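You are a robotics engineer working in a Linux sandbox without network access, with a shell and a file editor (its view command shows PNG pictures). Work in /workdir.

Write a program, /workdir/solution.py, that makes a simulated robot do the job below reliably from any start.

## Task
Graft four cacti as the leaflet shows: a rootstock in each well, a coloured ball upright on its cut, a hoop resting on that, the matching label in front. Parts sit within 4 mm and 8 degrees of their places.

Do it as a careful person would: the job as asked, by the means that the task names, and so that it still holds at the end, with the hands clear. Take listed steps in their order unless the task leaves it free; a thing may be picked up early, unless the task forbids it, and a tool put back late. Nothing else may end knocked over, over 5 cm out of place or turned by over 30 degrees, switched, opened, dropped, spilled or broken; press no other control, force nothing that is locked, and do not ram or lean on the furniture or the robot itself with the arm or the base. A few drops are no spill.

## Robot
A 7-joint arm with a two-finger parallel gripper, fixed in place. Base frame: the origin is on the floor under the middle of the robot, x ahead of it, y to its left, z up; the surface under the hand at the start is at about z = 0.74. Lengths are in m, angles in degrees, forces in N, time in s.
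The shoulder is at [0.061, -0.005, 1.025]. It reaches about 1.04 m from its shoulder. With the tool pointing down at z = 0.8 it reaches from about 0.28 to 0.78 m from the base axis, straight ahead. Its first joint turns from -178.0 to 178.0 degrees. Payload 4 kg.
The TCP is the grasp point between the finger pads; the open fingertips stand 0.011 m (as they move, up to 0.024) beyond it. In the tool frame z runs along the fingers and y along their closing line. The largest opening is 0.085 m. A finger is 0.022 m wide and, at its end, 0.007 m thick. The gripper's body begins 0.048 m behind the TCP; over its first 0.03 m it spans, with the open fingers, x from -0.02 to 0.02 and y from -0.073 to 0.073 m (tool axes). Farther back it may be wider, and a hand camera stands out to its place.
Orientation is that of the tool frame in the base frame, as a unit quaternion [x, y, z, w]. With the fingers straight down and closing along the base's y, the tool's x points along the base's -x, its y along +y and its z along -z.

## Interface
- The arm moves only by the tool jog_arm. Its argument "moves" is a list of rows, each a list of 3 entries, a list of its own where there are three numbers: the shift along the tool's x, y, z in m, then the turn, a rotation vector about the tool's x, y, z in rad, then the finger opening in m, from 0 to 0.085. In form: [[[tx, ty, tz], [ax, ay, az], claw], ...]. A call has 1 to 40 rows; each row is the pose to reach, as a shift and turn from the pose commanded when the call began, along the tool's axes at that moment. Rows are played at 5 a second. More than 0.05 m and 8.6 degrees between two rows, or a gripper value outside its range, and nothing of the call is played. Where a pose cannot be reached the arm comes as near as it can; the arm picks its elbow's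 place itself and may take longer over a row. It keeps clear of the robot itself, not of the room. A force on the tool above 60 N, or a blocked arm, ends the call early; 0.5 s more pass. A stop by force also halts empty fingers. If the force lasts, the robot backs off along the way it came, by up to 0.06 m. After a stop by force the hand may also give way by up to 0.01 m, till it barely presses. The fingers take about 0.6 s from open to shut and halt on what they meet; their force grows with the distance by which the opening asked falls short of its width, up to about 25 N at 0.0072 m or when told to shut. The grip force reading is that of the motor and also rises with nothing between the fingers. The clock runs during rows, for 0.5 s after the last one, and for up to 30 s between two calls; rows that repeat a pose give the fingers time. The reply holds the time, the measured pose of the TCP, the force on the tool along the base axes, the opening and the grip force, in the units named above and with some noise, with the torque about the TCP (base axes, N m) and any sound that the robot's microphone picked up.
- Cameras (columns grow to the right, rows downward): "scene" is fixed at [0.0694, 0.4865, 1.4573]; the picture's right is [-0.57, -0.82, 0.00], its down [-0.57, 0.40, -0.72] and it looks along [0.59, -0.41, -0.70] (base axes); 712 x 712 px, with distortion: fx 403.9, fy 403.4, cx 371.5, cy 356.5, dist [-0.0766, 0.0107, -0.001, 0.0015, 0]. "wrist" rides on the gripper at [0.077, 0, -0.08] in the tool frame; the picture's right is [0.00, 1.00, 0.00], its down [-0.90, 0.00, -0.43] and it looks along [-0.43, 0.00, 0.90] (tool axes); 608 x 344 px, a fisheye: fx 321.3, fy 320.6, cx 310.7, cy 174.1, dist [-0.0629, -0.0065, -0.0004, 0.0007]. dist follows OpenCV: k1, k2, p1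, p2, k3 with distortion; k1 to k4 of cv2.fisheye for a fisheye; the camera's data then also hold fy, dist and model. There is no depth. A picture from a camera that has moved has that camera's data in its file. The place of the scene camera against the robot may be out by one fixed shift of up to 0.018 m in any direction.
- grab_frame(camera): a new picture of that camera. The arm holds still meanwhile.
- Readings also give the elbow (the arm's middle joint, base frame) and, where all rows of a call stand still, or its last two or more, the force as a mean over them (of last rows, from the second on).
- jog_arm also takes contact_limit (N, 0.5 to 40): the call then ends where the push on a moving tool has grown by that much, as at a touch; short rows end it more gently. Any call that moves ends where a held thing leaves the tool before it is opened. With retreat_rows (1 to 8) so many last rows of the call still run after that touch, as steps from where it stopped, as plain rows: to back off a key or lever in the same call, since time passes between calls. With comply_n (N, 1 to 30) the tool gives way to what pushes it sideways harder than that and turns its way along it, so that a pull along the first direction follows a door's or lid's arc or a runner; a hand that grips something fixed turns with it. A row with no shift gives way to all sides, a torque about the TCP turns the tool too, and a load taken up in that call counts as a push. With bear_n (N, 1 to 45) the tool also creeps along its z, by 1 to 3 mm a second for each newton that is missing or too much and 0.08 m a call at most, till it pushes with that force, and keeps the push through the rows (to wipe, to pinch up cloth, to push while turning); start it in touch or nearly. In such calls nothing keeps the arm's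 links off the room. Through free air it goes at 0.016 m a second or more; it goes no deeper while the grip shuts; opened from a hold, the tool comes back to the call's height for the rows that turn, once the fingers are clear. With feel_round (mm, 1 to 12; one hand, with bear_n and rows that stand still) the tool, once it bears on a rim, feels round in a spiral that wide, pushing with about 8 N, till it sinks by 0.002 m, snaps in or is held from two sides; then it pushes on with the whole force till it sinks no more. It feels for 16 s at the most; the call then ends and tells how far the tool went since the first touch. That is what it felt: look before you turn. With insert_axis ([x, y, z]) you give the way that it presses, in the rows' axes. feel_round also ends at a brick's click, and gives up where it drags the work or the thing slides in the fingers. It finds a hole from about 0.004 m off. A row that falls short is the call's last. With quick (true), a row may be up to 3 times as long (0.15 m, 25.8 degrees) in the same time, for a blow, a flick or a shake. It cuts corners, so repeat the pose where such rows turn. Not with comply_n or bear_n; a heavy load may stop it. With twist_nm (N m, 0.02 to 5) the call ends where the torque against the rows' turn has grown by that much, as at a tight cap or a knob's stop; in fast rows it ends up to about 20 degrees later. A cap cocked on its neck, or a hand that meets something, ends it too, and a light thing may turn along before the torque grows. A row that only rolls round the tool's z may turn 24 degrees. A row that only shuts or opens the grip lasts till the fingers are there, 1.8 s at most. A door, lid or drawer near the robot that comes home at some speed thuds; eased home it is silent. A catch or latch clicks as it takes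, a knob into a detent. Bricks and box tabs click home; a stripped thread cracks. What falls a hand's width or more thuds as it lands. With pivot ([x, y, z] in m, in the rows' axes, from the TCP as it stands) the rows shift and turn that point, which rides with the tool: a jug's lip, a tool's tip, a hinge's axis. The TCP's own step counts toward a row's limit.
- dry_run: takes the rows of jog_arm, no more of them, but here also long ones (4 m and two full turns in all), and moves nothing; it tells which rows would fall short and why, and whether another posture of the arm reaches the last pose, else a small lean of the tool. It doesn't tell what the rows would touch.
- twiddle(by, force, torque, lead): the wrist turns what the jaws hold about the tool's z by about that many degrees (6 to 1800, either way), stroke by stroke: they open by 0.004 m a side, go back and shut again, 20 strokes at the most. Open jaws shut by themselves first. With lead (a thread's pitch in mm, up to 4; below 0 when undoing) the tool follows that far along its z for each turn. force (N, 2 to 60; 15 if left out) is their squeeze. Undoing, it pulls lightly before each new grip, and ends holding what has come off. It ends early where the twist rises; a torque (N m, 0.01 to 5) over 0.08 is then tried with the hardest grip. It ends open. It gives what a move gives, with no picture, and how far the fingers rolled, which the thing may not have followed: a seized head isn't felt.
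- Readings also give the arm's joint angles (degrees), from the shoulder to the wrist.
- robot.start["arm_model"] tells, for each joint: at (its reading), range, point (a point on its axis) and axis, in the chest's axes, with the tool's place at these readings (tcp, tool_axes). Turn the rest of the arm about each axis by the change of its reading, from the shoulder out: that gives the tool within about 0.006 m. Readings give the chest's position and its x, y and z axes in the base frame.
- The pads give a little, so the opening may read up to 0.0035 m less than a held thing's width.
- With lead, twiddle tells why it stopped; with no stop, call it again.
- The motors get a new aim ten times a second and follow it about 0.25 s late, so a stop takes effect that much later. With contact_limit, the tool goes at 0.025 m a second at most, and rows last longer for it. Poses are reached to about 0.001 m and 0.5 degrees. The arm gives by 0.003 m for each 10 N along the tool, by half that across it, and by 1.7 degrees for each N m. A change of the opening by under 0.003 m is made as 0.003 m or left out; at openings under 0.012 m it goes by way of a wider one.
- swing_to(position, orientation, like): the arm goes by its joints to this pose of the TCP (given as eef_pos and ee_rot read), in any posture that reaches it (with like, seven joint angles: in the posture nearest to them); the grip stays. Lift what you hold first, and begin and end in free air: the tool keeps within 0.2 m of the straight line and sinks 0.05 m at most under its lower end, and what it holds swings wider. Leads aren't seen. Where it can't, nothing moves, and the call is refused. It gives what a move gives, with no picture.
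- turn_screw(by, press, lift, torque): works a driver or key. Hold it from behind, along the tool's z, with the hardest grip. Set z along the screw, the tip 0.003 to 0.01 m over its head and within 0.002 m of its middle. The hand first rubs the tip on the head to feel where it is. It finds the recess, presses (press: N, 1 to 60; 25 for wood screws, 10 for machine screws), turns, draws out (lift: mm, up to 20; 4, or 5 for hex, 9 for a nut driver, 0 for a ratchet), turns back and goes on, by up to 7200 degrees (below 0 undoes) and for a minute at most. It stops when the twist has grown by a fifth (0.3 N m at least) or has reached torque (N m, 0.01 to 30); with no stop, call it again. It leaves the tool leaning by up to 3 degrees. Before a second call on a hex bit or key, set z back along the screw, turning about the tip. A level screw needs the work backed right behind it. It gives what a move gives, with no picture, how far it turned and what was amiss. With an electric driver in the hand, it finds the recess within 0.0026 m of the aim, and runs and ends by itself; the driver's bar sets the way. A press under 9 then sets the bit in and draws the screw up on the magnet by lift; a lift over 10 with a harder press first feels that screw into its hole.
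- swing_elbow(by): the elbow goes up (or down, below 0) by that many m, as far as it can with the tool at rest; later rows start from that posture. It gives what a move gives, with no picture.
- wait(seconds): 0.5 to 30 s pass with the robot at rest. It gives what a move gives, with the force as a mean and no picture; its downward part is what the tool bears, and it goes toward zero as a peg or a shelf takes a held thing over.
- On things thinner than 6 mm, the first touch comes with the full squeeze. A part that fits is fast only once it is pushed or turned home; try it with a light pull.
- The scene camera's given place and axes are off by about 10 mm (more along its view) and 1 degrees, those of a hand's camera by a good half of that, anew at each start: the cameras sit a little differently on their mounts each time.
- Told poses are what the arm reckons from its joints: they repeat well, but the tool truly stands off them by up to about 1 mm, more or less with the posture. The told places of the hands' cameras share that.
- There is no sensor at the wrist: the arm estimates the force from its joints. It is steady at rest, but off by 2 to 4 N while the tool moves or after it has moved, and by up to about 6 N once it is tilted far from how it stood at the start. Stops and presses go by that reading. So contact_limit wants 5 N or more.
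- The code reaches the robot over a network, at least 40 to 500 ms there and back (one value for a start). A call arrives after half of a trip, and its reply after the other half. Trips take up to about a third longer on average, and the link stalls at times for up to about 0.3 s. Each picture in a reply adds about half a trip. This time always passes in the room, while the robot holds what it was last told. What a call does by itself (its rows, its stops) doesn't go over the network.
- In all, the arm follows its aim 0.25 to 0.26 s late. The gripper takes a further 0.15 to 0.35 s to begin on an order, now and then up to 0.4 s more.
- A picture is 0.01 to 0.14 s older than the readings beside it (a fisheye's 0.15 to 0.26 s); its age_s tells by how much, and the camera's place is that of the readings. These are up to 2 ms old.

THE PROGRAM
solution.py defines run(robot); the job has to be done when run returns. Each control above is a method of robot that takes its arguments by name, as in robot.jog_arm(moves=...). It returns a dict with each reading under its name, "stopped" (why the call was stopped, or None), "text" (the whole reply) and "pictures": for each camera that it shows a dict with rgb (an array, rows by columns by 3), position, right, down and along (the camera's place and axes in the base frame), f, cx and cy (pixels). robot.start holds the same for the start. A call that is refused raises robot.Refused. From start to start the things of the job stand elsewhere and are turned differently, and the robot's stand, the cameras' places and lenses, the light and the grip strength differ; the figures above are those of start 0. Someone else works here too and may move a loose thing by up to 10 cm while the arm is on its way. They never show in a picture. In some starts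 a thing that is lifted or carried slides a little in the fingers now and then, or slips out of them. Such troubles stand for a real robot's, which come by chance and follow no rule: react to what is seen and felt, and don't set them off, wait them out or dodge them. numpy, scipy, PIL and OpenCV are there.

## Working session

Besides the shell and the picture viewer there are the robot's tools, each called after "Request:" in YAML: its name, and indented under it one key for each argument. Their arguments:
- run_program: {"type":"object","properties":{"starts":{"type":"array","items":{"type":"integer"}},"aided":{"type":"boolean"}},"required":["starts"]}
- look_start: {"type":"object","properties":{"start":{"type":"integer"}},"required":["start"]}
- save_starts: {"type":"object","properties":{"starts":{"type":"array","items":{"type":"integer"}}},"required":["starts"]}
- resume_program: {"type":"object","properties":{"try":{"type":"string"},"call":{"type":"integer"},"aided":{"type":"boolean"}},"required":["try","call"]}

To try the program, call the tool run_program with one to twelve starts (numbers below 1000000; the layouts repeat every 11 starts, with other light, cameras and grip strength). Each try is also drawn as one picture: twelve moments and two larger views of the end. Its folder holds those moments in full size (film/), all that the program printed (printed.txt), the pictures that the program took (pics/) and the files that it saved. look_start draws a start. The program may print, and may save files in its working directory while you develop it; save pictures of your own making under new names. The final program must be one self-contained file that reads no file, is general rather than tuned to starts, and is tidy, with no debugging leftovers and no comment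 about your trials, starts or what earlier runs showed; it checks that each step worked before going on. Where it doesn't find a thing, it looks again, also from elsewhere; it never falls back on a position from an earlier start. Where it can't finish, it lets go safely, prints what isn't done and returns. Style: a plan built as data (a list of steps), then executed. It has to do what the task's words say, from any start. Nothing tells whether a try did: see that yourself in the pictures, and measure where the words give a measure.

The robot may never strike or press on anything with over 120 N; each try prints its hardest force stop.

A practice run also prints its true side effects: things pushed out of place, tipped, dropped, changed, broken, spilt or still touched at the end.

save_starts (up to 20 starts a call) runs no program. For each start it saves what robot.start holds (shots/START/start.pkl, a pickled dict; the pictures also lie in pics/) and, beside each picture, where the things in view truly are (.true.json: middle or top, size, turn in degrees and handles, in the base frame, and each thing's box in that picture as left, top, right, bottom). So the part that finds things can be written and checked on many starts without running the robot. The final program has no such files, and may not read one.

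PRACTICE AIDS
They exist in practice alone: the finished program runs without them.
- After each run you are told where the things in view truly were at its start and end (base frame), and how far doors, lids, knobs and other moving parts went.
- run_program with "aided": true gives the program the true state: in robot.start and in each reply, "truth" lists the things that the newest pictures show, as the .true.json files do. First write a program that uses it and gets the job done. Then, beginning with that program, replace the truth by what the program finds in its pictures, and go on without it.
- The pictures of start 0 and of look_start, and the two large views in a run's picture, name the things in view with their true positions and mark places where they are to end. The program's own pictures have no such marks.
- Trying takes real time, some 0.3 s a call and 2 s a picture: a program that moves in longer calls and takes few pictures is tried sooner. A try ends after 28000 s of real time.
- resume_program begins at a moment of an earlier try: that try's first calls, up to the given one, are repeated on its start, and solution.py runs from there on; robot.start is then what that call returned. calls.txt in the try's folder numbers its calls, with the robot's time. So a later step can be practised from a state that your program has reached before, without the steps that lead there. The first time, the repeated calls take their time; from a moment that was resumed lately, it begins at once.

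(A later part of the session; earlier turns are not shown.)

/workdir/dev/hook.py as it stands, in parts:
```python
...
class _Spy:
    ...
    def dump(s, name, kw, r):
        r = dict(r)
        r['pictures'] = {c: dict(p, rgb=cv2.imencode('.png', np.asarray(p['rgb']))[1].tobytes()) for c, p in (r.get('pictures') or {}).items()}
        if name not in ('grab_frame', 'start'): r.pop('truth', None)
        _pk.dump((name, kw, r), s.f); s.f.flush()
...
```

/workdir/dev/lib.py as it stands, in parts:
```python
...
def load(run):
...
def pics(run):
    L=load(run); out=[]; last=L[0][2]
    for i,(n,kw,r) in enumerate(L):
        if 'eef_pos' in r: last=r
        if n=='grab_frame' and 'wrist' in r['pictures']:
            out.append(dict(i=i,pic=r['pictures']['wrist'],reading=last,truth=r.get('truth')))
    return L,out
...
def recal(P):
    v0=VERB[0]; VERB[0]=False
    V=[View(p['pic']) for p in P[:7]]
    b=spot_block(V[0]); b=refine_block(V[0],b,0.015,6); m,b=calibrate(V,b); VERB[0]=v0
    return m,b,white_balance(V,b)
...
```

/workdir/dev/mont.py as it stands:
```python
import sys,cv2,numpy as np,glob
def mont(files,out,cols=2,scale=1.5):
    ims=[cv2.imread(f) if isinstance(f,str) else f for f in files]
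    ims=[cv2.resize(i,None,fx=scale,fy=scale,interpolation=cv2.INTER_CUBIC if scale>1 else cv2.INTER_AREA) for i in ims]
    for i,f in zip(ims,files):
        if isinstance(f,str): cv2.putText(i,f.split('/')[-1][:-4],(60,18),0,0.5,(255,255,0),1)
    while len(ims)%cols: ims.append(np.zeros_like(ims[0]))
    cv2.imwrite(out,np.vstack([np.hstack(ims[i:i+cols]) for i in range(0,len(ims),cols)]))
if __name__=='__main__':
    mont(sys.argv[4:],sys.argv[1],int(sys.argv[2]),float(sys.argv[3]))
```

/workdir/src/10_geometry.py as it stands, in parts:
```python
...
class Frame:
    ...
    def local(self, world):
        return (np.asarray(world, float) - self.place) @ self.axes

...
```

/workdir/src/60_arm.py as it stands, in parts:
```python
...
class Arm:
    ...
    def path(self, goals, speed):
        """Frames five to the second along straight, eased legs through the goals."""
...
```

```bash
cd /workdir && cat src/60_arm.py src/70_bench.py
```

```text
# ---------------------------------------------------------------- the arm

class Dropped(Trouble):
    """The held part has left the fingers."""


class Arm:
    """Moves the hand through poses and keeps track of the pose that it was told."""

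    def __init__(self, robot):
        self.robot = robot
        self.reading = robot.start
        self.opening = min(float(robot.start["opening"]), 0.085)
        model = robot.start["arm_model"]
        joints = np.array(model["point"]) + robot.start["chest position"]
        tcp = np.array(model["tcp"]) + robot.start["chest position"]
        self.shoulder = at_height(joints[0], joints[1][2])
        self.span = np.linalg.norm(joints[3] - joints[1]) + np.linalg.norm(joints[5] - joints[3])
        self.hand_length = np.linalg.norm(tcp - joints[5])
        self.adopt_measured()

    @property
    def hand(self):
        """The tool frame as measured."""
        axes = Rotation.from_quat(self.reading["ee_rot"]).as_matrix()
        return Frame(np.array(self.reading["eef_pos"], float), axes)

    def adopt_measured(self):
        self.aim = self.hand
        _, closing, along = self.aim.axes.T
        heading = np.degrees(np.arctan2(-closing[0], closing[1]))
        tilt = np.degrees(np.arctan2(along @ turn("z", heading)[:, 0], -along[2]))
        pose = Pose(self.aim.place, heading, tilt)
        wound = self.bearing(pose) + self.reading["joint angles"][6] + 180
        self.pose = replace(pose, heading=heading + 360 * round((wound - heading) / 360))

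    def wrist(self, pose):
        return pose.place - self.hand_length * pose.axes[:, 2] - self.shoulder

    def bearing(self, pose):
        x, y, _ = self.wrist(pose)
        return np.degrees(np.arctan2(y, x))

    def reaches(self, pose):
        return 0.3 < np.linalg.norm(self.wrist(pose)) < self.span - 0.014

    def unwound(self, pose):
        """The same pose with the heading that keeps the last joint off its stop."""
        lowest = self.bearing(pose) - 30
        return replace(pose, heading=lowest + (pose.heading - lowest) % 360)

    def swing(self, pose):
        """Go to a pose in free air with the elbow up."""
        pose = self.unwound(pose)
        bearing = self.bearing(pose)
        like = [bearing, 30, 0, 80, 0, 70, np.clip(pose.heading - bearing - 180, -170, 170)]
        try:
            self.reading = self.robot.swing_to(
                position=pose.place.tolist(), like=[float(a) for a in like],
                orientation=Rotation.from_matrix(pose.axes).as_quat().tolist())
            self.adopt_measured()
        except self.robot.Refused:
            note('swing refused')  # DEV
            pass
        self.move(pose)

    def path(self, goals, speed):
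        """Frames five to the second along straight, eased legs through the goals."""
        frames, here = [], self.pose
        for goal in goals:
            shift, spin = goal.place - here.place, goal.heading - here.heading
            lean = goal.leaning - here.leaning
            steps = max(np.linalg.norm(shift) / (0.2 * speed), np.linalg.norm([*lean, spin]) / 7.5)
            paces = np.ones(int(np.ceil(steps + 1e-9)))
            if speed > 0.05 and len(paces) > 1:
                paces = np.concatenate([[0.35], paces, [0.35]])
            for s in np.cumsum(paces) / paces.sum():
                leaning = Rotation.from_rotvec(here.leaning + s * lean, degrees=True).as_matrix()
                upright = Pose(here.place + s * shift, here.heading + s * spin)
                frames.append(Frame(upright.place, leaning @ upright.axes))
            here = goal
        return frames + frames[-1:]

    def play(self, goals, speed, **options):
        """Go through the goals; returns why the arm stopped early, or None."""
        goals = [self.unwound(goal) for goal in goals]
        frames = self.path(goals, speed)
        for first in range(0, len(frames), 40):
            batch = frames[first:first + 40]
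            rows = [[row.place.tolist(), Rotation.from_matrix(row.axes).as_rotvec().tolist(),
                     self.opening] for row in (frame.within(self.aim) for frame in batch)]
            self.reading = self.robot.jog_arm(moves=rows, **options)
            stopped = self.reading["stopped"]
            if stopped:
                self.adopt_measured()
                if "left the tool" in stopped:
                    raise Dropped("it slipped out of the fingers")
                return stopped
            self.aim = batch[-1]
        self.pose = goals[-1]
        return None

    def move(self, *goals, speed=0.2, opening=None):
        """Move through free air."""
        if opening is not None:
            self.opening = opening
        stopped = self.play(goals, speed)
        if stopped:
            raise Trouble(f"the arm was held up ({stopped})")
        miss = self.hand.within(self.aim)
        twist = Rotation.from_matrix(miss.axes).as_rotvec(degrees=True)
        if np.linalg.norm(miss.place) > 0.008 or np.linalg.norm(twist) > 2.5:
            self.adopt_measured()
            raise Trouble("a pose is out of reach")
        self.aim = self.aim.nudged(0.5 * np.append(miss.place, twist))

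    def feel_to(self, goal, speed=0.025, force=6.0):
        """Move gently; tells whether the hand met something on its way."""
        return self.play([goal], speed, contact_limit=force) is not None

    def set_fingers(self, opening):
        """Open or shut the fingers; returns the opening that they come to."""
        self.opening = opening
        self.play([self.pose] * 4, 0.05)
        return self.reading["opening"]

# ---------------------------------------------------------------- the bench

TRAVEL = 0.94

# Hand poses in the block's frame, as x, y, z, heading and tilt.
CALIBRATION_LOOKS = [(0.0, 0.0, 0.87, 15, 5), (-0.02, 0.0, 0.88, 90, 0), (-0.04, 0.0, 0.87, 180, 0),
                     (-0.02, 0.02, 0.89, 270, 10), (-0.02, 0.0, 0.93, 120, -15),
                     (-0.02, -0.02, 0.93, 10, 20)]


class Bench:
    """The robot, and what it has learnt about its camera and the block."""

    def __init__(self, robot):
        self.robot = robot
        self.arm = Arm(robot)
        self.mount, self.balance = np.zeros(6), np.ones(3)
        self.block = None

    def picture(self, camera="wrist"):
        return self.robot.grab_frame(camera=camera)["pictures"][camera]

    def look(self):
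        return View(self.picture(), self.mount, self.balance)

    def pose(self, x, y, z, heading, tilt):
        return Pose(self.block.world([x, y, z]), self.block.yaw + heading, tilt)

    def travel(self, goal, height=TRAVEL, **options):
        """Go up, across and down to a pose."""
        here = self.arm.pose
        corners = [pose.raised_to(height) for pose in (here, goal) if pose.place[2] < height - 0.002]
        self.arm.move(*corners, goal, **options)

    def looks(self, stations):
        """Views from each of the stations that the arm can reach."""
        for station in stations:
            if self.arm.reaches(self.pose(*station)):
                self.travel(self.pose(*station), opening=0.085)
                yield self.look()

    def block_sightings(self):
        """Pictures that may show the block, the handiest first."""
        yield self.picture("scene")
        yield self.picture()
        for bearing in (-15, -55, 25, -90, 60):
            self.arm.swing(Pose(turn("z", bearing) @ [0.5, 0, 1.05], bearing + 20, 10))
            yield self.picture()

    def survey(self):
        """Find the block, and calibrate the hand camera on it."""
        for picture in self.block_sightings():
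            self.block = spot_block(View(picture))
            if self.block and self.arm.reaches(self.pose(-0.02, 0, 1.0, 20, 0)):
                self.arm.swing(self.pose(-0.02, 0, 1.0, 20, 0))
                views = [View(self.picture())]
                self.block = spot_block(views[0])
                self.block = self.block and refine_block(views[0], self.block, 0.015, 6)
                if self.block:
                    break
        else:
            raise Trouble("the block is not found")
        for station in CALIBRATION_LOOKS:
            self.arm.move(self.pose(*station), opening=0.085)
            views.append(View(self.picture()))
        self.mount, self.block = calibrate(views, self.block)
        self.balance = white_balance(views, self.block)

    def fixtures(self):
        """The block and the brackets that hold it."""
        middle = self.block.nudged([-0.0125, 0, 0, 0, 0, 0])
        return [Obstacle(middle, WOOD_TOP, half_sides=(0.0675, 0.165)),
                Obstacle(middle, TABLE + 0.005, half_sides=(0.012, 0.187))]

    def roomiest(self, poses, opening, obstacles, rise):
        """Of the poses within reach, the one that leaves the hand most room and leans least."""
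        hand = hand_points(opening)

        def worth(pose):
            points = pose.frame.world(hand)
            room = min(obstacle.distance(points) for obstacle in obstacles + self.fixtures())
            behind = (points - pose.place) @ self.block.axes[:, 0] - 0.5 * (points[:, 2] - TABLE)
            winding = abs(self.arm.unwound(pose).heading - self.arm.bearing(pose) - 80)
            return (min(room, 0.004) + 0.3 * min(room, 0.015) - 0.2 * max(behind.max() - 0.03, 0)
                    - 5e-5 * abs(pose.tilt) - 1e-5 * winding)

        poses = [p for p in poses if self.arm.reaches(p) and self.arm.reaches(p.raised_to(rise))]
        if not poses:
            raise Trouble("it is out of reach")
        return max(poses, key=worth)
```

```bash
cd /workdir && cat src/80_steps.py src/90_run.py dev/hook.py dev/build.sh dev/lib.py
```

```text
# ---------------------------------------------------------------- the steps

SHIFTS = (0.02, 0.02, 0, 0, 0, 0)
SHIFTS_AND_TURNS = (0.02, 0.02, 0, 0, 0, 5)


def apart(a, b):
    return np.linalg.norm((a.place - b.place)[:2])


@dataclass
class Step:
    well: int
    colour: str

    def __str__(self):
        return f"{self.noun.format(self.colour)} at well {self.well + 1}"

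    def seat(self, block):
        return block.nudged([self.seat_x, WELLS_Y[self.well], self.seat_z, 0, 0, 0])

    def fit(self, view, guess, freedom=None):
        frame, support = fit_outline([view], self.shape, self.paint, guess, freedom or self.freedom)
        note('   fit', frame, support, 'moved', (frame.place - guess.place) * 1000, truly(self.key, frame.world([0, 0, self.mid])))  # DEV
        return frame if support > self.least_support else None

    def spot(self, bench, view):
        """The parts of this kind that the view shows in their store."""
        found, supports = [], []
        for place in patches(view, self.patch_paint, self.patch_level, self.patch_size, bench.block):
            if abs(bench.block.local(place)[1]) < 0.165 and abs(bench.block.local(place)[0]) < 0.08:
                continue
            guess = Frame.upright(*place[:2], bench.block.yaw, self.store_z)
            frame, support = fit_outline([view], self.shape, self.paint, guess, self.freedom)
            if support > self.least_support and all(apart(frame, other) > 0.02 for other in found):
                found.append(frame)
                supports.append(support)
        return [found[i] for i in np.argsort(supports)[::-1]]

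    def find(self, bench):
        found = []
        for count, view in enumerate(bench.looks(self.stations), 1):
            found += [f for f in self.spot(bench, view) if all(apart(f, o) > 0.02 for o in found)]
            if found and count >= self.least_looks:
                note('  found', found)  # DEV
                return found
        raise Trouble("it is not found")

    def take(self, bench, part, grasp):
        arm = bench.arm
        if arm.feel_to(grasp):
            raise Trouble("something is in the fingers' way")
        part = self.fit(bench.look(), part) or part
        width = arm.set_fingers(max(self.shape.width - self.squeeze, 0.0))
        note('  width', width, arm.reading['grasp_force'])  # DEV
        if not -0.004 < width - self.shape.width < 0.003:
            raise Trouble("the fingers did not close on it")
        part = self.fit(bench.look(), part) or part
        held = part.within(arm.hand)
        note('  held', held.place * 1000)  # DEV
        return held


SUPPLY_LOOKS = [(-0.02, 0.29, 0.98, 25, 8), (0.04, 0.27, 0.97, 60, 10), (-0.10, 0.30, 0.98, 100, 0),
                (0.12, 0.30, 0.95, 30, 30), (-0.05, 0.45, 0.98, 70, 10), (0.08, 0.05, 0.98, 15, 20),
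                (-0.14, 0.05, 0.98, 30, 0)]


class Rootstock(Step):
    noun, key, mid = "the rootstock", 'root', 0.0
    shape, paint, freedom, least_support = POT, CLAY, SHIFTS, 0.36
    patch_paint, patch_level, patch_size = GREEN, 0.812, (0.022, 0.022)
    store_z, seat_x, seat_z = TABLE + POT.foot, 0.0, WELL_FLOOR + POT.foot
    stations, least_looks, squeeze = SUPPLY_LOOKS, 2, 0.006

    def do(self, bench):
        arm = bench.arm
        pot, *others = sorted(self.find(bench), key=lambda f: np.linalg.norm(f.place[:2]))
        obstacles = [o for f in others for o in (Obstacle(f, 0.785, 0.025), Obstacle(f, 0.83, 0.018))]
        grip = [0, 0, 0.009]
        grasp = bench.roomiest([Pose.bringing(grip, pot.place, h, t) for h in range(0, 360, 10)
                                for t in (0, 10, 20, 26, 32, -10, -20, -26, -32)], 0.066, obstacles, 0.915)
        note('  grasp', grasp)
        bench.travel(grasp.raised_to(0.87), 0.915, opening=0.066)
        pot = self.fit(bench.look(), pot)
        if pot is None:
            raise Trouble("it has been moved")
        held = self.take(bench, pot, Pose.bringing(grip, pot.place, grasp.heading, grasp.tilt))
        seat = self.seat(bench.block)
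        others = [bench.block.nudged([0, y, 0, 0, 0, 0]) for y in WELLS_Y[:self.well]]
        obstacles = [o for f in others for o in (Obstacle(f, 0.795, 0.025), Obstacle(f, 0.84, 0.018))]
        goal = bench.roomiest([Pose.bringing(grip, seat.place, h, grasp.tilt) for h in range(0, 360, 10)],
                              0.064, obstacles, 0.915)
        note('  goal', goal)
        arm.move(arm.pose.raised_to(0.915), speed=0.1)
        self.fit(bench.look(), arm.hand.carrying(held), (0.005, 0.005, 0.005, 5, 5, 0))
        bench.travel(goal.shifted(0.04 * UP), 0.915, speed=0.15)
        view = bench.look()
        pot = self.fit(view, arm.hand.carrying(held), (0.005, 0.005, 0.005, 5, 5, 0))
        note('  block', refine_block(view, bench.block, 0.005, 2))
        goal = Pose.bringing(held.place * [1, 0, 1], seat.place, goal.heading, goal.tilt)
        arm.move(goal.shifted(0.034 * UP), speed=0.05)
        met = arm.feel_to(goal.shifted(0.005 * UP), 0.015) or arm.feel_to(goal.shifted(-0.003 * UP), 0.005)
        note('  met', met, (arm.hand.place - goal.place) * 1000)
        arm.set_fingers(0.064)
        arm.move(arm.pose.raised_to(0.88), speed=0.1)
        self.fit(bench.look(), seat)


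class Ball(Step):
    noun, mid = "the {} ball", 0.002
    shape, freedom, least_support = BALL, SHIFTS, 0.55
    patch_level, patch_size = 0.753, (0.024, 0.024)
    store_z, seat_x, seat_z = TABLE + BALL.foot, 0.0, 0.84 + BALL.foot
    stations, least_looks, squeeze = SUPPLY_LOOKS[2:] + SUPPLY_LOOKS[:2], 1, 0.005
    paint = patch_paint = property(lambda self: COLOURS[self.colour])
    key = property(lambda self: self.colour + ' cactus')

    def do(self, bench):
        arm = bench.arm
        ball = self.find(bench)[0]
        bench.travel(Pose(at_height(ball.place, TRAVEL), bench.block.yaw + 90))
        view = bench.look()
        obstacles = [Obstacle(f, 0.766, 0.015) for colour in ORDER for f in Ball(0, colour).spot(bench, view)
                     if apart(f, ball) > 0.02]
        grip = [0, 0, 0.016]
        grasp = bench.roomiest([Pose.bringing(grip, ball.place, h) for h in range(0, 360, 10)], 0.044, obstacles, 0.91)
        note('  grasp', grasp, len(obstacles))
        bench.travel(grasp.raised_to(0.81), 0.91, opening=0.044)
        ball = self.fit(bench.look(), ball)
        if ball is None:
            raise Trouble("it has been moved")
        held = self.take(bench, ball, Pose.bringing(grip, ball.place, grasp.heading, grasp.tilt))
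        seat = self.seat(bench.block)
        goal = Pose.bringing(held.place * [1, 0, 1], seat.place, bench.block.yaw + 60)
        arm.move(arm.pose.raised_to(0.91), speed=0.1)
        self.fit(bench.look(), arm.hand.carrying(held))
        bench.travel(goal.shifted(0.02 * UP), 0.91, speed=0.15)
        view = bench.look()
        self.fit(view, arm.hand.carrying(held))
        note('  block', refine_block(view, bench.block, 0.005, 2))
        met = arm.feel_to(goal.shifted(0.006 * UP), 0.015, 5) or arm.feel_to(goal.shifted(-0.001 * UP), 0.004, 5)
        note('  met', met, (arm.hand.place - goal.place) * 1000)
        arm.set_fingers(0.044)
        arm.move(arm.pose.raised_to(0.91), speed=0.05)
        self.fit(bench.look(), seat)


RACK_LOOKS = [(-0.05, -0.33, 0.96, 0, 20), (-0.02, -0.33, 0.99, 0, 10), (-0.08, -0.28, 0.95, -10, 25),
              (-0.08, -0.38, 0.95, 15, 25)]


class Hoop(Step):
    noun, key, mid = "the hoop", 'hoop', -0.062
    shape, paint, freedom, least_support = HOOP, BLUE, SHIFTS_AND_TURNS, 0.5
    patch_paint, patch_level, patch_size = BLUE, 0.874, (0.09, 0.014)
    store_z, seat_x, seat_z = 0.874, 0.0, 0.880
    stations, least_looks, squeeze = RACK_LOOKS, 1, 0.014

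    def do(self, bench):
        arm = bench.arm
        hoop = max(self.find(bench), key=lambda f: bench.block.local(f.place)[1])

        def grasp_at(hoop, tilt):
            lean = np.radians(tilt)
            ahead = 0.012 + 0.012 * np.tan(lean) + FINGER_HALF / np.cos(lean)
            return Pose.bringing([0, 0, 0.007], hoop.world([-ahead, 0, 0]), hoop.yaw, tilt)

        tilt = next(t for t in range(10, 45, 3) if arm.reaches(grasp_at(hoop, t).shifted(0.05 * UP)))
        bench.travel(grasp_at(hoop, tilt).shifted(0.04 * UP), opening=0.034)
        view = bench.look()
        hoop = plumb_hoop(view, self.fit(view, hoop))
        note('  tilt', tilt, hoop)
        hoop = Frame.upright(*hoop.world([0, 0, -0.114])[:2], hoop.yaw, self.store_z)
        held = self.take(bench, hoop, grasp_at(hoop, tilt))
        seat = self.seat(bench.block)
        goal = Pose.bringing(held.place * [1, 0, 1], seat.place, bench.block.yaw, tilt)
        arm.move(arm.pose.shifted(0.045 * UP), speed=0.04)
        self.fit(bench.look(), arm.hand.carrying(held))
        beside = bench.block.local(arm.pose.place)
        arm.move(replace(arm.pose, place=bench.block.world([beside[0], -0.21, beside[2]])), speed=0.1)
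        self.fit(bench.look(), arm.hand.carrying(held))
        bench.travel(goal.shifted(0.04 * UP), goal.place[2] + 0.06, speed=0.1)
        view = bench.look()
        hoop = plumb_hoop(view, self.fit(view, arm.hand.carrying(held)))
        block = refine_block(view, bench.block, 0.005, 2)
        note('  block', block, hoop)
        foot = [0, 0, -HOOP.foot]
        goal = Pose.bringing(arm.hand.local(hoop.world(foot)), self.seat(block or bench.block).world(foot), bench.block.yaw, tilt)
        for dx, dy in ((0, 0), (2.5, 0), (-2.5, 0), (0, 2.5), (0, -2.5)):
            aim = goal.shifted(bench.block.axes @ [dx / 1000, dy / 1000, 0])
            arm.move(aim.shifted(0.030 * UP), speed=0.04)
            met = arm.feel_to(aim.shifted(0.02 * UP), 0.005) or arm.feel_to(aim.shifted(0.004 * UP), 0.015) or arm.feel_to(aim.shifted(-0.004 * UP), 0.004, 5)
            note('  met', met, (arm.hand.place - aim.place) * 1000, arm.reading['wrist_force'])
            self.fit(bench.look(), arm.hand.carrying(held))
            if arm.hand.place[2] < aim.place[2] + 0.018:
                break
        else:
            raise Trouble("its legs do not find the holes")
        arm.set_fingers(0.03)
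        arm.move(arm.pose.raised_to(0.95), speed=0.05)
        self.fit(bench.look(), seat)


class Label(Step):
    noun, mid = "the {} label", -0.02
    shape, freedom, least_support = LABEL, SHIFTS_AND_TURNS, 0.4
    patch_level, patch_size = 0.802, (0.008, 0.032)
    store_z, seat_x, seat_z = 0.802, SLOT_X, 0.808
    stations, least_looks, squeeze = RACK_LOOKS, 1, 0.014
    paint = patch_paint = property(lambda self: COLOURS[self.colour])
    key = property(lambda self: self.colour + ' plant')

    def fit(self, view, guess, freedom=None):
        frame = Step.fit(self, view, guess, freedom)
        return frame if abs(guess.local(view.place)[0]) > 0.02 else guess

    def do(self, bench):
        arm = bench.arm
        label = self.find(bench)[0]
        label = Frame.upright(*label.place[:2], bench.block.yaw, label.place[2])

        def grasp_at(label):
            return Pose.bringing([0, 0, fingertip(0)], label.world([0, 0.011, -0.007]), label.yaw - 90, 19)

        grasp = grasp_at(label)
        front = -0.045 * bench.block.axes[:, 0]
        bench.travel(grasp.shifted(front + 0.03 * UP), opening=0.013)
        label = self.fit(bench.look(), label, SHIFTS) or label
        grasp = grasp_at(label)
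        note('  met', arm.feel_to(grasp.shifted(0.03 * UP)))
        held = self.take(bench, label, grasp)
        arm.move(arm.pose.shifted(0.036 * UP), speed=0.04)
        bench.look()
        seat = self.seat(bench.block)
        goal = grasp_at(seat)
        arm.move(arm.pose.shifted(front + 0.03 * UP), goal.shifted(front + 0.066 * UP), goal.shifted(0.04 * UP), speed=0.1)
        view = bench.look()
        block = refine_block(view, bench.block, 0.005, 2)
        note('  block', block)
        for dx, dy in ((0, 0), (2.5, 0), (-2.5, 0), (0, 3), (0, -3)):
            aim = goal.shifted(bench.block.axes @ [dx / 1000, dy / 1000, 0])
            arm.move(aim.shifted(0.024 * UP), speed=0.04)
            met = arm.feel_to(aim.shifted(0.012 * UP), 0.005) or arm.feel_to(aim.shifted(0.004 * UP), 0.01)
            note('  met', met, (arm.hand.place - aim.place) * 1000, arm.reading['wrist_force'])
            self.fit(bench.look(), arm.hand.carrying(held))
            if arm.hand.place[2] < aim.place[2] + 0.010:
                break
        else:
            raise Trouble("its stake does not find the slot")
        arm.set_fingers(0.013)
        arm.move(arm.pose.shifted(0.03 * UP), arm.pose.shifted(0.03 * UP + front), speed=0.05)
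        self.fit(bench.look(), seat)

# ---------------------------------------------------------------- the plan

PLAN = [kind(well, colour) for kind in (Rootstock, Ball, Hoop, Label)
        for well, colour in enumerate(ORDER)]


def run(robot):
    bench = Bench(robot)
    bench.survey()
    for step in PLAN:
        note('==', step)  # DEV
        for _ in range(3):
            try:
                step.do(bench)
                break
            except (Trouble, AttributeError) as trouble:
                note('  TROUBLE', trouble)  # DEV
                bench.look()
                bench.arm.set_fingers(min(bench.arm.reading["opening"] + 0.014, 0.085))
                bench.arm.play([bench.arm.pose.raised_to(max(0.92, bench.arm.pose.place[2]))], 0.1)
                bench.arm.adopt_measured()
                bench.look()
    bench.travel(bench.pose(-0.1, 0, 1.02, 10, 15), opening=0.085)
    bench.look()

# ---- development hook
import pickle as _pk, traceback as _tb
_out = []
def note(*a):
    if not _out: _out.append(open('out.txt', 'w'))
    with np.printoptions(precision=4, suppress=True, linewidth=200):
        print(*[round(float(x), 4) if isinstance(x, (float, np.floating)) else x for x in a], file=_out[0], flush=True)
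Frame.__repr__ = lambda s: 'F(%.4f %.4f %.4f y%.1f l%.1f)' % (*s.place, s.yaw, s.lean)
Pose.__repr__ = lambda s: 'P(%.4f %.4f %.4f h%.1f t%.1f)' % (*s.place, s.heading, s.tilt)
class _Spy:
    def __init__(s, robot):
        s.r = robot; s.start = robot.start; s.Refused = robot.Refused; s.n = 0
        s.f = open('log.pkl', 'wb'); s.dump('start', {}, robot.start); s.calls = open('moves.txt', 'w')
    def dump(s, name, kw, r):
        r = dict(r)
        r['pictures'] = {c: dict(p, rgb=cv2.imencode('.png', np.asarray(p['rgb']))[1].tobytes()) for c, p in (r.get('pictures') or {}).items()}
        if name not in ('grab_frame', 'start'): r.pop('truth', None)
        _pk.dump((name, kw, r), s.f); s.f.flush()
    def __getattr__(s, name):
        def call(**kw):
            r = getattr(s.r, name)(**kw); s.n += 1; s.dump(name, kw, r)
            if name == 'grab_frame':
                _Spy.truth = r.get('truth'); note('  [pic %d]' % s.n)
            elif 'eef_pos' in r:
                print(s.n, name, r['clock'], r['eef_pos'], r['joint angles'], r['wrist_force'], r['opening'], r['grasp_force'], r.get('heard', ''), (r['stopped'] or '')[:60], file=s.calls, flush=True)
                if r.get('heard') or (r['stopped'] and 'as was asked' not in r['stopped']): note('  [call %d]' % s.n, r.get('heard'), r['stopped'])
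            return r
        return call
_Spy.truth = None
def truly(name, near):
    T = [t for t in (_Spy.truth or []) if name in t['name']]
    if not T: return ''
    t = min(T, key=lambda t: np.linalg.norm(np.array(t['centre']) - near))
    return 'TRUE-est %s yaw %s tilt %s' % (np.round((np.array(t['centre']) - near) * 1000, 1), t['yaw'], t['tilt'])
_run = run
def run(robot):
    try: _run(_Spy(robot))
    except Exception: note(_tb.format_exc()); raise
#!/bin/sh
# dev build: all sources + hook (+ optional extra files before the hook)
cd /workdir && cat src/*.py "$@" dev/hook.py > solution.py && python3 -c "import solution"
import glob,pickle,sys,os,json
import numpy as np, cv2
sys.path.insert(0,'/workdir/dev')
from mont import mont
np.set_printoptions(precision=4,suppress=True,linewidth=200)
def note(*a):
    if VERB[0]: print(*a)
VERB=[True]
for f in sorted(glob.glob('/workdir/src/*.py')):
    exec(compile(open(f).read(),f,'exec'),globals())
Frame.__repr__ = lambda s: 'F(%.4f %.4f %.4f y%.1f l%.1f)' % (*s.place, s.yaw, s.lean)
Pose.__repr__ = lambda s: 'P(%.4f %.4f %.4f h%.1f t%.1f)' % (*s.place, s.heading, s.tilt)
def load(run):
    out=[]
    with open('/workdir/runs/%s/log.pkl'%run,'rb') as f:
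        while True:
            try: n,kw,r=pickle.load(f)
            except EOFError: break
            for c,p in r.get('pictures',{}).items():
                p['rgb']=cv2.imdecode(np.frombuffer(p['rgb'],np.uint8),1)
            out.append((n,kw,r))
    return out
def pics(run):
    L=load(run); out=[]; last=L[0][2]
    for i,(n,kw,r) in enumerate(L):
        if 'eef_pos' in r: last=r
        if n=='grab_frame' and 'wrist' in r['pictures']:
            out.append(dict(i=i,pic=r['pictures']['wrist'],reading=last,truth=r.get('truth')))
    return L,out
def bgr(rgb): return np.clip(rgb,0,255).astype(np.uint8)[...,::-1].copy()
def draw(im,view,frame,shape,col=(0,255,0),k=1):
    for s in shape.solids:
        p,n=silhouette(view,frame,s)
        for q in (view.project(frame.world(p))+.5)*k-.5: cv2.circle(im,tuple(np.round(q).astype(int)),0 if k<2 else 1,col,-1)
def recal(P):
    v0=VERB[0]; VERB[0]=False
    V=[View(p['pic']) for p in P[:7]]
    b=spot_block(V[0]); b=refine_block(V[0],b,0.015,6); m,b=calibrate(V,b); VERB[0]=v0
    return m,b,white_balance(V,b)
def hand(p): return Frame(np.array(p['reading']['eef_pos']),Rotation.from_quat(p['reading']['ee_rot']).as_matrix())
def nearest(p,key,at):
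    T=[t for t in p['truth'] if key in t['name']]
    return min(T,key=lambda t:np.linalg.norm((np.array(t['centre'])-at)[:2])) if T else None
```

View /workdir/start0/pics/000_scene.png

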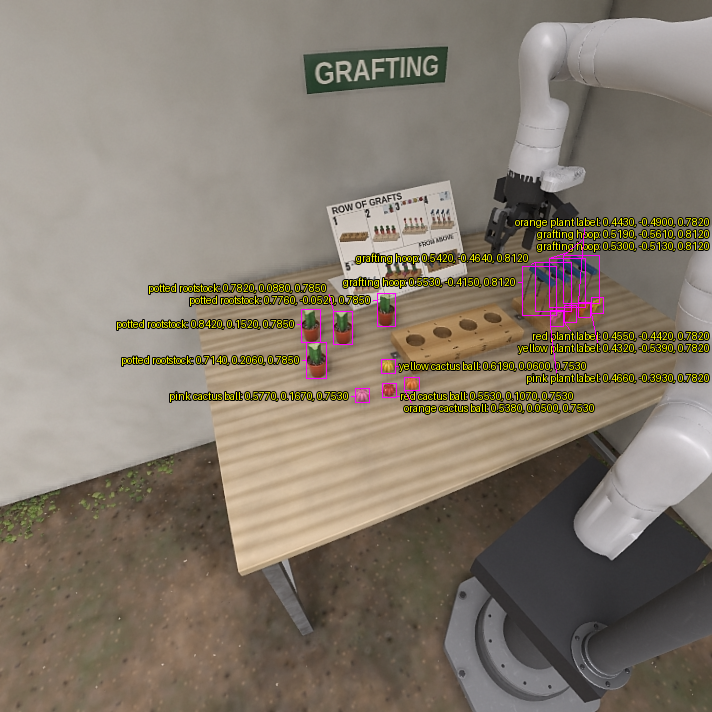

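```bash
cd /workdir && ls runs/009_start0 runs/009_start0/film | head -50; cat runs/009_start0/printed.txt | head -60; cat dev/drops.py dev/slides.py dev/sum.py dev/crop.py
```

```text
runs/009_start0:
calls.txt
film
film.png
log.pkl
moves.txt
out.txt
pics
printed.txt
solution.py

runs/009_start0/film:
00_0s.png
01_23s.png
02_66s.png
03_94s.png
04_123s.png
05_159s.png
06_223s.png
07_279s.png
08_347s.png
09_431s.png
10_602s.png
11_680s.png
exec(open('/workdir/dev/lib.py').read())
for d in sorted(sum([glob.glob('/workdir/runs/'+a+('' if 'start' in a else '_*')) for a in sys.argv[1:]],[])):
    run=d.split('/')[-1]; L=load(run); g=None; n=0; prev=L[0][2]
    for i,(name,kw,r) in enumerate(L):
        if 'eef_pos' not in r: continue
        if r['stopped'] and 'left the tool' in r['stopped'] and g:
            w=g['opening']; key='root' if w>.04 else 'ball' if w>.025 else 'hoop' if w>.01 else 'label'
            nxt=next((x[2] for x in L[i:] if x[2].get('truth')),None)
            t=nxt and nearest(nxt,key,np.array(r['eef_pos']))
            dd=np.array(r['eef_pos'])-g['eef_pos']
            print(run,'call',i,'grip#',n,key,'F%.0f'%g['grasp_force'],'after %.1fs'%(r['clock']-g['clock']),'up %.0f across %.0f'%(dd[2]*1e3,np.hypot(*dd[:2])*1e3),r['stopped'][11:17],'/%d'%len(kw['moves']),'open',r['opening'],t and ((np.array(t['centre'])-r['eef_pos'])[:2].round(3),t['centre'][2],t['tilt']))
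            g=None
        elif r['grasp_force']>5 and r['opening']>.0015 and g is None and prev['grasp_force']<5: g=r; n+=1
        elif r['grasp_force']<5: g=None
        prev=r
exec(open('/workdir/dev/lib.py').read())
# true in-hand drift between consecutive pictures while something is held
for d in sorted(sum([glob.glob('/workdir/runs/'+a+('' if 'start' in a else '_*')) for a in sys.argv[1:]],[])):
    run=d.split('/')[-1]; L,P=pics(run); prev=None; out=[]
    for p in P:
        r=p['reading']; h=hand(p)
        if r['grasp_force']<5 or not p['truth']: prev=None; continue
        key,off=('root',0) if r['opening']>.04 else ('ball',-.002) if r['opening']>.025 else ('hoop',.062) if r['opening']>.01 else ('label',.02)
        t=nearest(p,key,h.place)
        if t is None: continue
        loc=h.local(t['centre'])*1e3
        if prev is not None and (np.linalg.norm(loc-prev[0])>2.2 or abs(t['tilt']-prev[1])>1): out.append('%s@%d %s tilt %d>%d'%(key,p['i'],(loc-prev[0]).round(1),prev[1],t['tilt']))
        prev=(loc,t['tilt'])
    print(run,*out,sep=' | ')
import sys,re,glob,collections
for d in sorted(sum([glob.glob('/workdir/runs/'+a+('' if 'start' in a else '_*')) for a in sys.argv[1:]],[])):
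    out=[]; step=''; pic=0
    for l in open(d+'/out.txt'):
        if l.startswith('=='): step=''.join(w[0] for w in l.split()[-4:-3])+l.split()[-1]
        m=re.search(r'\[pic (\d+)',l)
        if m: pic=m.group(1)
        if re.search(r'TROUBLE|\[call|Error|refused|!!',l): out.append('%s@%s %s'%(step,pic,l.strip().replace('TROUBLE ','')[:90]))
    print(d.split('/')[-1],*out[:14],'...' if len(out)>14 else '',sep=' | ')
import sys,cv2,numpy as np,pickle,os
sys.path.insert(0,'/workdir/dev')
from mont import mont
# crop.py x0 y0 x1 y1 cols scale run:pic,pic ...   (pic = call number as in out.txt)
if os.path.exists('/workdir/v/m1.png'): os.remove('/workdir/v/m1.png')
x0,y0,x1,y1,cols=map(int,sys.argv[1:6]); ims=[]
for a in sys.argv[7:]:
    r,ps=a.split(':'); L=[]
    with open('/workdir/runs/%s/log.pkl'%r,'rb') as f:
        try:
            while True: L.append(pickle.load(f))
        except EOFError: pass
    for p in ps.split(','):
        i=cv2.imdecode(np.frombuffer(list(L[int(p)][2]['pictures'].values())[-1]['rgb'],np.uint8),1)[y0:y1,x0:x1,::-1]
        i=np.clip(i*min(2,235/np.percentile(i,99.5)),0,255).astype(np.uint8)
        i=cv2.resize(i,None,fx=float(sys.argv[6]),fy=float(sys.argv[6]),interpolation=cv2.INTER_CUBIC if float(sys.argv[6])>1 else cv2.INTER_AREA)
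        cv2.putText(i,p,(4,14),0,0.5,(255,255,0),1); ims.append(i)
mont(ims,'/workdir/v/m1.png',cols,1)
```

View /workdir/runs/009_start0/film.png

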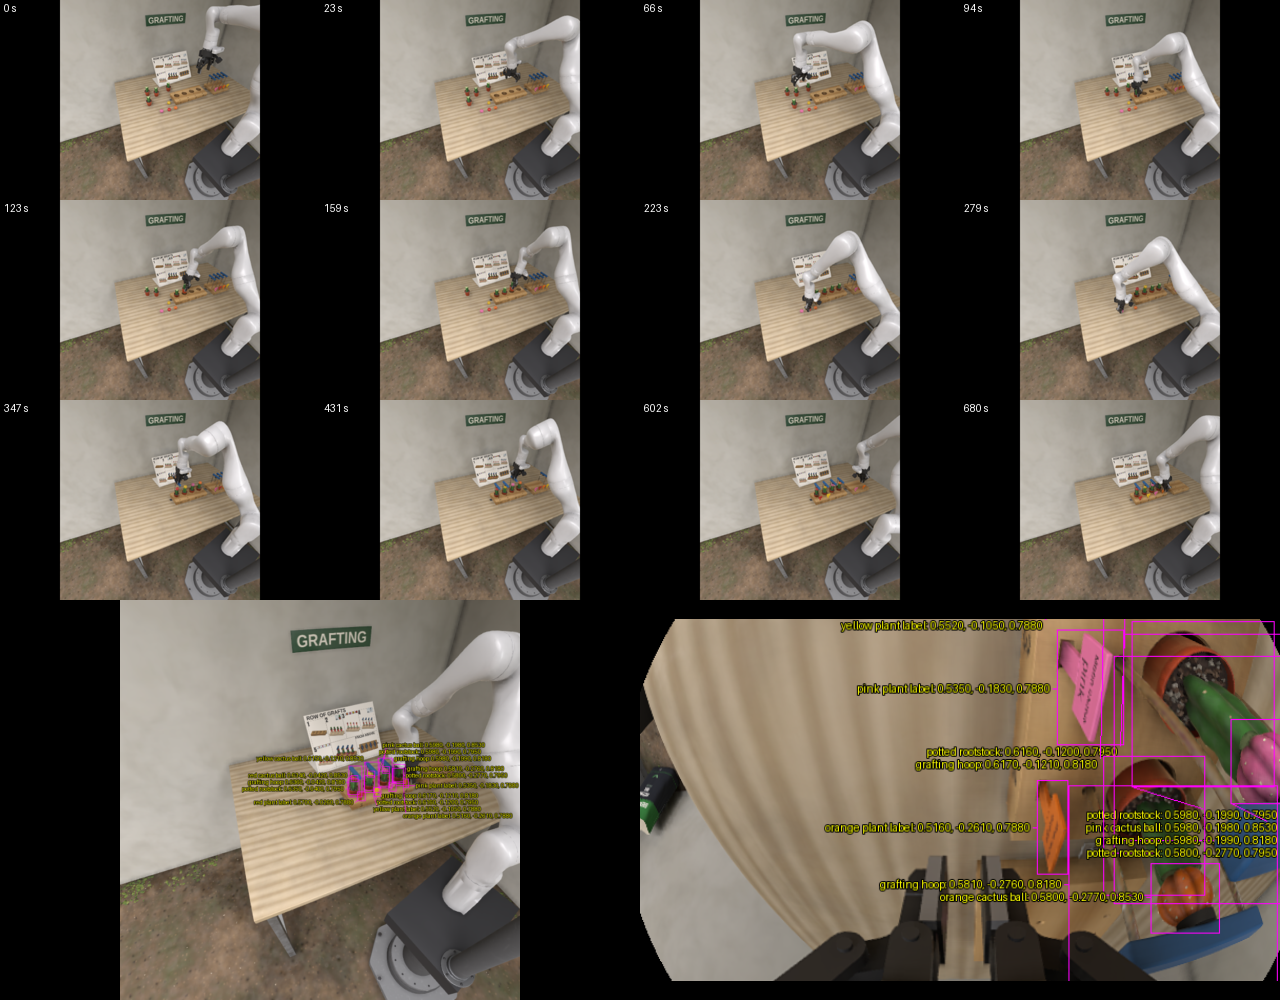

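```bash
cd /workdir && export OMP_NUM_THREADS=1 && python3 dev/drops.py 010 011; python3 dev/slides.py 009 010 011; python3 dev/sum.py 010 011
```

```text
010_start1 call 181 grip# 9 hoop F39 after 1.9s up 34 across 0 row 5: /7 open 0.0019 (array([0.008, 0.002]), 0.812, 3)
010_start1 call 260 grip# 13 hoop F39 after 2.2s up 45 across 0 row 7: /7 open 0.0012 (array([0.016, 0.001]), 0.812, 3)
010_start1 call 321 grip# 16 label F33 after 4.2s up 66 across 44 row 6: /36 open 0.0 (array([-0.019, -0.021]), 0.741, 90)
010_start1 call 359 grip# 17 label F33 after 4.5s up 66 across 44 row 6: /25 open 0.0 (array([-0.022, -0.035]), 0.741, 90)
011_start1 call 126 grip# 6 ball F16 after 2.1s up 72 across 0 row 6: /11 open 0.0248 (array([0.001, 0.001]), 0.753, 2)
011_start1 call 414 grip# 16 label F33 after 5.6s up 68 across 99 row 11 /25 open 0.0 None
011_start1 call 452 grip# 17 label F33 after 7.2s up 73 across 237 row 20 /26 open 0.0 (array([-0.004, -0.052]), 0.772, 1)
011_start11 call 68 grip# 3 root F19 after 2.3s up 98 across 0 row 7: /10 open 0.0444 (array([0.065, 0.074]), 0.785, 0)
011_start9 call 250 grip# 10 hoop F29 after 5.7s up 46 across 151 row 11 /11 open 0.0015 (array([-0.08 ,  0.096]), 0.811, 142)
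009_start0
010_start1 | label@322 [ 36.  -19.3 101.4] tilt 0>90 | label@360 [ 21.9 -20.8 105.7] tilt 0>90
010_start2
010_start3
010_start4
010_start5
010_start6
011_start1 | hoop@223 [ 4.2 -0.5  2.4] tilt 1>4 | hoop@256 [ 4.1 -2.3  0.8] tilt 1>4 | label@413 [ 5.3  0.2 15.7] tilt 0>0 | label@453 [-3.6 -2.6 88.6] tilt 0>1
011_start10 | root@48 [-0.2 -0.2  7.2] tilt 0>2 | hoop@257 [-0.9  0.6  3.3] tilt 1>2
011_start11 | ball@225 [ 0.2  0.5 -4.2] tilt 0>0 | hoop@244 [3.8 0.4 1.4] tilt 0>4
011_start12
011_start2
011_start7 | hoop@194 [ 5.1 -0.1  2.6] tilt 0>4 | hoop@227 [24.4 12.3 68.1] tilt 1>90 | hoop@232 [ -5.    2.3 -39.8] tilt 90>90
011_start8
011_start9 | hoop@216 [ 3.7 -0.6  1.7] tilt 0>3 | hoop@218 [ 4.1 -0.3  2. ] tilt 3>7 | hoop@220 [-3.4  0.1 -0.2] tilt 7>4 | label@395 [ 1.2 -0.2  2. ] tilt 0>2
010_start1 | h1@180 [call 181] None stopped in row 5: the held thing left the tool; the commanded pose is now  | h1@180 it slipped out of the fingers | h4@259 [call 260] None stopped in row 7: the held thing left the tool; the commanded pose is now  | h4@259 it slipped out of the fingers | l2@320 [call 321] thud stopped in row 6: the held thing left the tool; the commanded pose is now  | l2@320 it slipped out of the fingers | l2@332 it is not found | l2@342 it is not found | l3@358 [call 359] None stopped in row 6: the held thing left the tool; the commanded pose is now  | l3@358 it slipped out of the fingers | l3@370 it is not found | l3@380 it is not found | 
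010_start2 | r1@22 it has been moved | r2@52 it has been moved | r2@62 it has been moved | r2@72 it has been moved | r3@82 it has been moved | r3@92 it has been moved | r3@102 it has been moved | r4@112 it has been moved | r4@122 it has been moved | r4@132 it has been moved | b2@177 [call 180] thud None | b3@196 [call 199] thud None | b4@203 a pose is out of reach | b4@210 a pose is out of reach | ...
010_start3 | 
010_start4 | 
010_start5 | b2@121 it has been moved | 
010_start6 | 
011_start1 | b2@125 [call 126] None stopped in row 6: the held thing left the tool; the commanded pose is now  | b2@125 it slipped out of the fingers | h2@238 its legs do not find the holes | h2@271 its legs do not find the holes | h3@303 it is not found | h3@313 it is not found | h3@323 it is not found | h4@333 it is not found | h4@343 it is not found | h4@353 it is not found | l3@413 [call 414] None stopped in row 11: the held thing left the tool; the commanded pose is now | l3@413 it slipped out of the fingers | l3@425 it is not found | l3@435 it is not found | ...
011_start10 | 
011_start11 | r3@67 [call 68] None stopped in row 7: the held thing left the tool; the commanded pose is now t | r3@67 it slipped out of the fingers | r4@100 the fingers did not close on it | r4@115 the fingers did not close on it | r4@128 the fingers did not close on it | b2@160 the fingers did not close on it | h1@259 its legs do not find the holes | h4@337 it is not found | h4@349 it is not found | h4@361 it is not found | 
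011_start12 | r1@22 it has been moved | r4@92 it has been moved | r4@102 it has been moved | 
011_start2 | 
011_start7 | h1@209 its legs do not find the holes | h4@287 it is not found | h4@299 it is not found | h4@311 it is not found | 
011_start8 | b2@121 it has been moved | 
011_start9 | r2@42 it has been moved | b3@146 a pose is out of reach | b3@153 a pose is out of reach | b3@160 a pose is out of reach | h2@235 its legs do not find the holes | h2@249 [call 250] None stopped in row 11: the held thing left the tool; the commanded pose is now | h2@249 it slipped out of the fingers | h2@283 its legs do not find the holes | h3@287 [call 288] thud None | h3@295 it is not found | h3@307 it is not found | h3@319 it is not found | h4@331 it is not found | h4@343 it is not found | ...
```

```bash
cd /workdir && export OMP_NUM_THREADS=1 && ls shots | head -30 | tr '\n' ' '; ls shots/0 shots/0/pics; python3 - <<'E'
import json,glob
T=json.load(open(glob.glob('shots/0/pics/*scene.true.json')[0]))
print(type(T)); T=T if isinstance(T,list) else T['things'] if 'things' in T else T
print([t['name'] for t in T]); print(T[0])
E
cat dev/pots.py | head -30
```

```text
0 1 10 11 12 13 14 15 16 17 18 19 2 3 4 5 6 7 8 9 shots/0:
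pics
start.pkl

shots/0/pics:
000_scene.json
000_scene.png
000_scene.true.json
000_wrist.json
000_wrist.png
000_wrist.true.json
<class 'dict'>
['potted rootstock', 'red cactus ball', 'grafting hoop', 'red plant label', 'potted rootstock', 'yellow cactus ball', 'grafting hoop', 'yellow plant label', 'potted rootstock', 'pink cactus ball', 'grafting hoop', 'pink plant label', 'potted rootstock', 'orange cactus ball', 'grafting hoop', 'orange plant label']
{'name': 'potted rootstock', 'centre': [0.776, -0.052, 0.785], 'size': [0.05, 0.05, 0.09], 'yaw': -69.0, 'tilt': 0, 'foot_top_z': [0.74, 0.83], 'box': [377, 293, 395, 326]}
exec(open('/workdir/dev/lib.py').read())
from multiprocessing import Pool
def job(run):
    cv2.setNumThreads(1)
    L,P=pics(run); m,b,g=recal(P); out=[]; rng=np.random.default_rng(0)
    for p in P[7:45]:
        v=View(p['pic'],m,g)
        for t in p['truth']:
            c=np.array(t['centre']); px=v.project(c); d=c-v.place
            if 'root' in t['name'] and c[2]<.787 and v.sees(px,30) and (px[1]<215 or abs(px[0]-305)<25) and np.linalg.norm(d)<.33:
                f,s=fit_outline([v],POT,CLAY,Frame.upright(*(c[:2]+rng.normal(0,.003,2)),0,c[2]),SHIFTS)
                u=unit(at_height(d,0)); e=(f.place-c)*1e3
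                out.append((int(run.split('start')[1]),p['i'],np.degrees(np.arccos(-unit(d)[2])),np.linalg.norm(d),s,e@u,np.cross(u,e)[2]))
    return out
R=np.array(sum(Pool(2).map(job,['010_start%d'%s for s in range(1,7)]),[]))
for near in (0,1):
  for lo,hi in ((0,15),(15,25),(25,35),(35,70)):
    r=R[(R[:,2]>=lo)&(R[:,2]<hi)&((R[:,3]<.15)==near)]
    if len(r): print('near' if near else 'far',lo,hi,len(r),'support',np.percentile(r[:,4],[0,5,20,50]).round(2),'err',r[:,5:].mean(0).round(1),r[:,5:].std(0).round(1),abs(r[:,5:]).max(0).round(1),'worst',r[r[:,4].argmin(),:2])
```

```bash
cd /workdir && export OMP_NUM_THREADS=1 && cat > dev/tmp.py <<'E'
exec(open('/workdir/dev/lib.py').read())
out={}
for s,run in [(0,'009_start0')]+[(s,'010_start%d'%s) for s in range(1,7)]+[(s,'011_start%d'%s) for s in range(7,13)]:
    L,P=pics(run); m,b,g=recal(P)
    T=json.load(open('shots/%d/pics/000_scene.true.json'%s))['things']
    loc=lambda k:np.array([b.local(t['centre'])[:2] for t in T if k in t['name']])
    rr=lambda k:np.array([np.hypot(*t['centre'][:2]) for t in T if k in t['name']])
    H=loc('hoop'); H=H[np.argsort(-H[:,1])]
    out[s]=(b.place,b.yaw,T,{k:v for k,v in L[0][2].items() if k!='pictures'})
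    print(s,b,'robot at',b.local([0,0,0])[:2].round(2),'hoops',H[0].round(3),H[-1].round(3),'pots x',loc('root')[:,0].min().round(2),loc('root')[:,0].max().round(2),'y',loc('root')[:,1].min().round(2),loc('root')[:,1].max().round(2),'r',rr('root').max().round(2),'balls x',loc('ball')[:,0].min().round(2),loc('ball')[:,0].max().round(2),'y',loc('ball')[:,1].min().round(2),loc('ball')[:,1].max().round(2))
pickle.dump(out,open('dev/layouts.pkl','wb'))
E
python3 dev/tmp.py; rm -f v/m1.png; python3 - <<'E'
import cv2,sys
sys.path.insert(0,'dev')
from mont import mont
mont([cv2.resize(cv2.imread('shots/%d/pics/000_scene.png'%s)[120:640,130:712],None,fx=.55,fy=.55,interpolation=cv2.INTER_AREA) for s in range(12)],'v/m1.png',4,1)
E
```

```text
0 F(0.6066 -0.1582 0.0000 y-13.0 l0.0) robot at [-0.63  0.02] hoops [ 0.006 -0.262] [ 0.005 -0.412] pots x 0.02 0.16 y 0.14 0.38 r 0.86 balls x -0.11 -0.04 y 0.19 0.31
1 F(0.5779 -0.1920 0.0000 y-1.1 l0.0) robot at [-0.58  0.18] hoops [ 0.004 -0.263] [ 0.004 -0.412] pots x -0.0 0.19 y 0.17 0.3 r 0.77 balls x -0.17 0.0 y 0.18 0.39
2 F(0.4079 -0.4659 0.0000 y-53.9 l0.0) robot at [-0.62 -0.06] hoops [ 0.003 -0.262] [ 0.002 -0.412] pots x 0.02 0.17 y 0.26 0.36 r 0.85 balls x -0.17 -0.06 y 0.11 0.36
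3 F(0.5797 -0.1218 0.0000 y-10.1 l0.0) robot at [-0.59  0.02] hoops [ 0.005 -0.261] [ 0.004 -0.412] pots x 0.01 0.22 y 0.25 0.38 r 0.87 balls x -0.18 -0.04 y 0.21 0.45
4 F(0.6061 0.0124 0.0000 y7.5 l0.0) robot at [-0.6   0.07] hoops [ 0.005 -0.262] [ 0.004 -0.412] pots x 0.0 0.12 y 0.18 0.4 r 0.75 balls x -0.17 -0.07 y 0.22 0.47
5 F(0.5714 -0.1721 0.0000 y-0.2 l0.0) robot at [-0.57  0.17] hoops [ 0.006 -0.262] [ 0.007 -0.412] pots x 0.02 0.14 y 0.24 0.39 r 0.74 balls x -0.19 0.02 y 0.15 0.47
6 F(0.5990 -0.1432 0.0000 y3.8 l0.0) robot at [-0.59  0.18] hoops [ 0.005 -0.263] [ 0.005 -0.412] pots x 0.0 0.15 y 0.19 0.38 r 0.77 balls x -0.16 -0.03 y 0.14 0.37
7 F(0.6294 -0.0051 0.0000 y4.4 l0.0) robot at [-0.63  0.05] hoops [ 0.005 -0.261] [ 0.004 -0.411] pots x 0.01 0.15 y 0.24 0.38 r 0.84 balls x -0.19 -0.09 y 0.16 0.46
8 F(0.5692 -0.1673 0.0000 y-9.0 l0.0) robot at [-0.59  0.08] hoops [ 0.005 -0.262] [ 0.004 -0.412] pots x 0.01 0.12 y 0.18 0.37 r 0.76 balls x -0.16 -0.06 y 0.22 0.42
9 F(0.5842 -0.1215 0.0000 y-10.0 l0.0) robot at [-0.6   0.02] hoops [ 0.004 -0.263] [ 0.003 -0.412] pots x 0.01 0.22 y 0.16 0.32 r 0.86 balls x -0.17 0.03 y 0.2 0.46
10 F(0.5811 -0.1656 0.0000 y-4.2 l0.0) robot at [-0.59  0.12] hoops [ 0.005 -0.263] [ 0.004 -0.412] pots x 0.02 0.12 y 0.18 0.38 r 0.72 balls x -0.17 0.02 y 0.22 0.47
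11 F(0.6077 -0.1586 0.0000 y-12.9 l0.0) robot at [-0.63  0.02] hoops [ 0.004 -0.262] [ 0.004 -0.412] pots x 0.02 0.16 y 0.14 0.38 r 0.86 balls x -0.11 -0.04 y 0.19 0.31
12 F(0.5777 -0.1923 0.0000 y-1.1 l0.0) robot at [-0.58  0.18] hoops [ 0.004 -0.263] [ 0.004 -0.412] pots x -0.0 0.19 y 0.17 0.3 r 0.77 balls x -0.17 0.0 y 0.18 0.39
```

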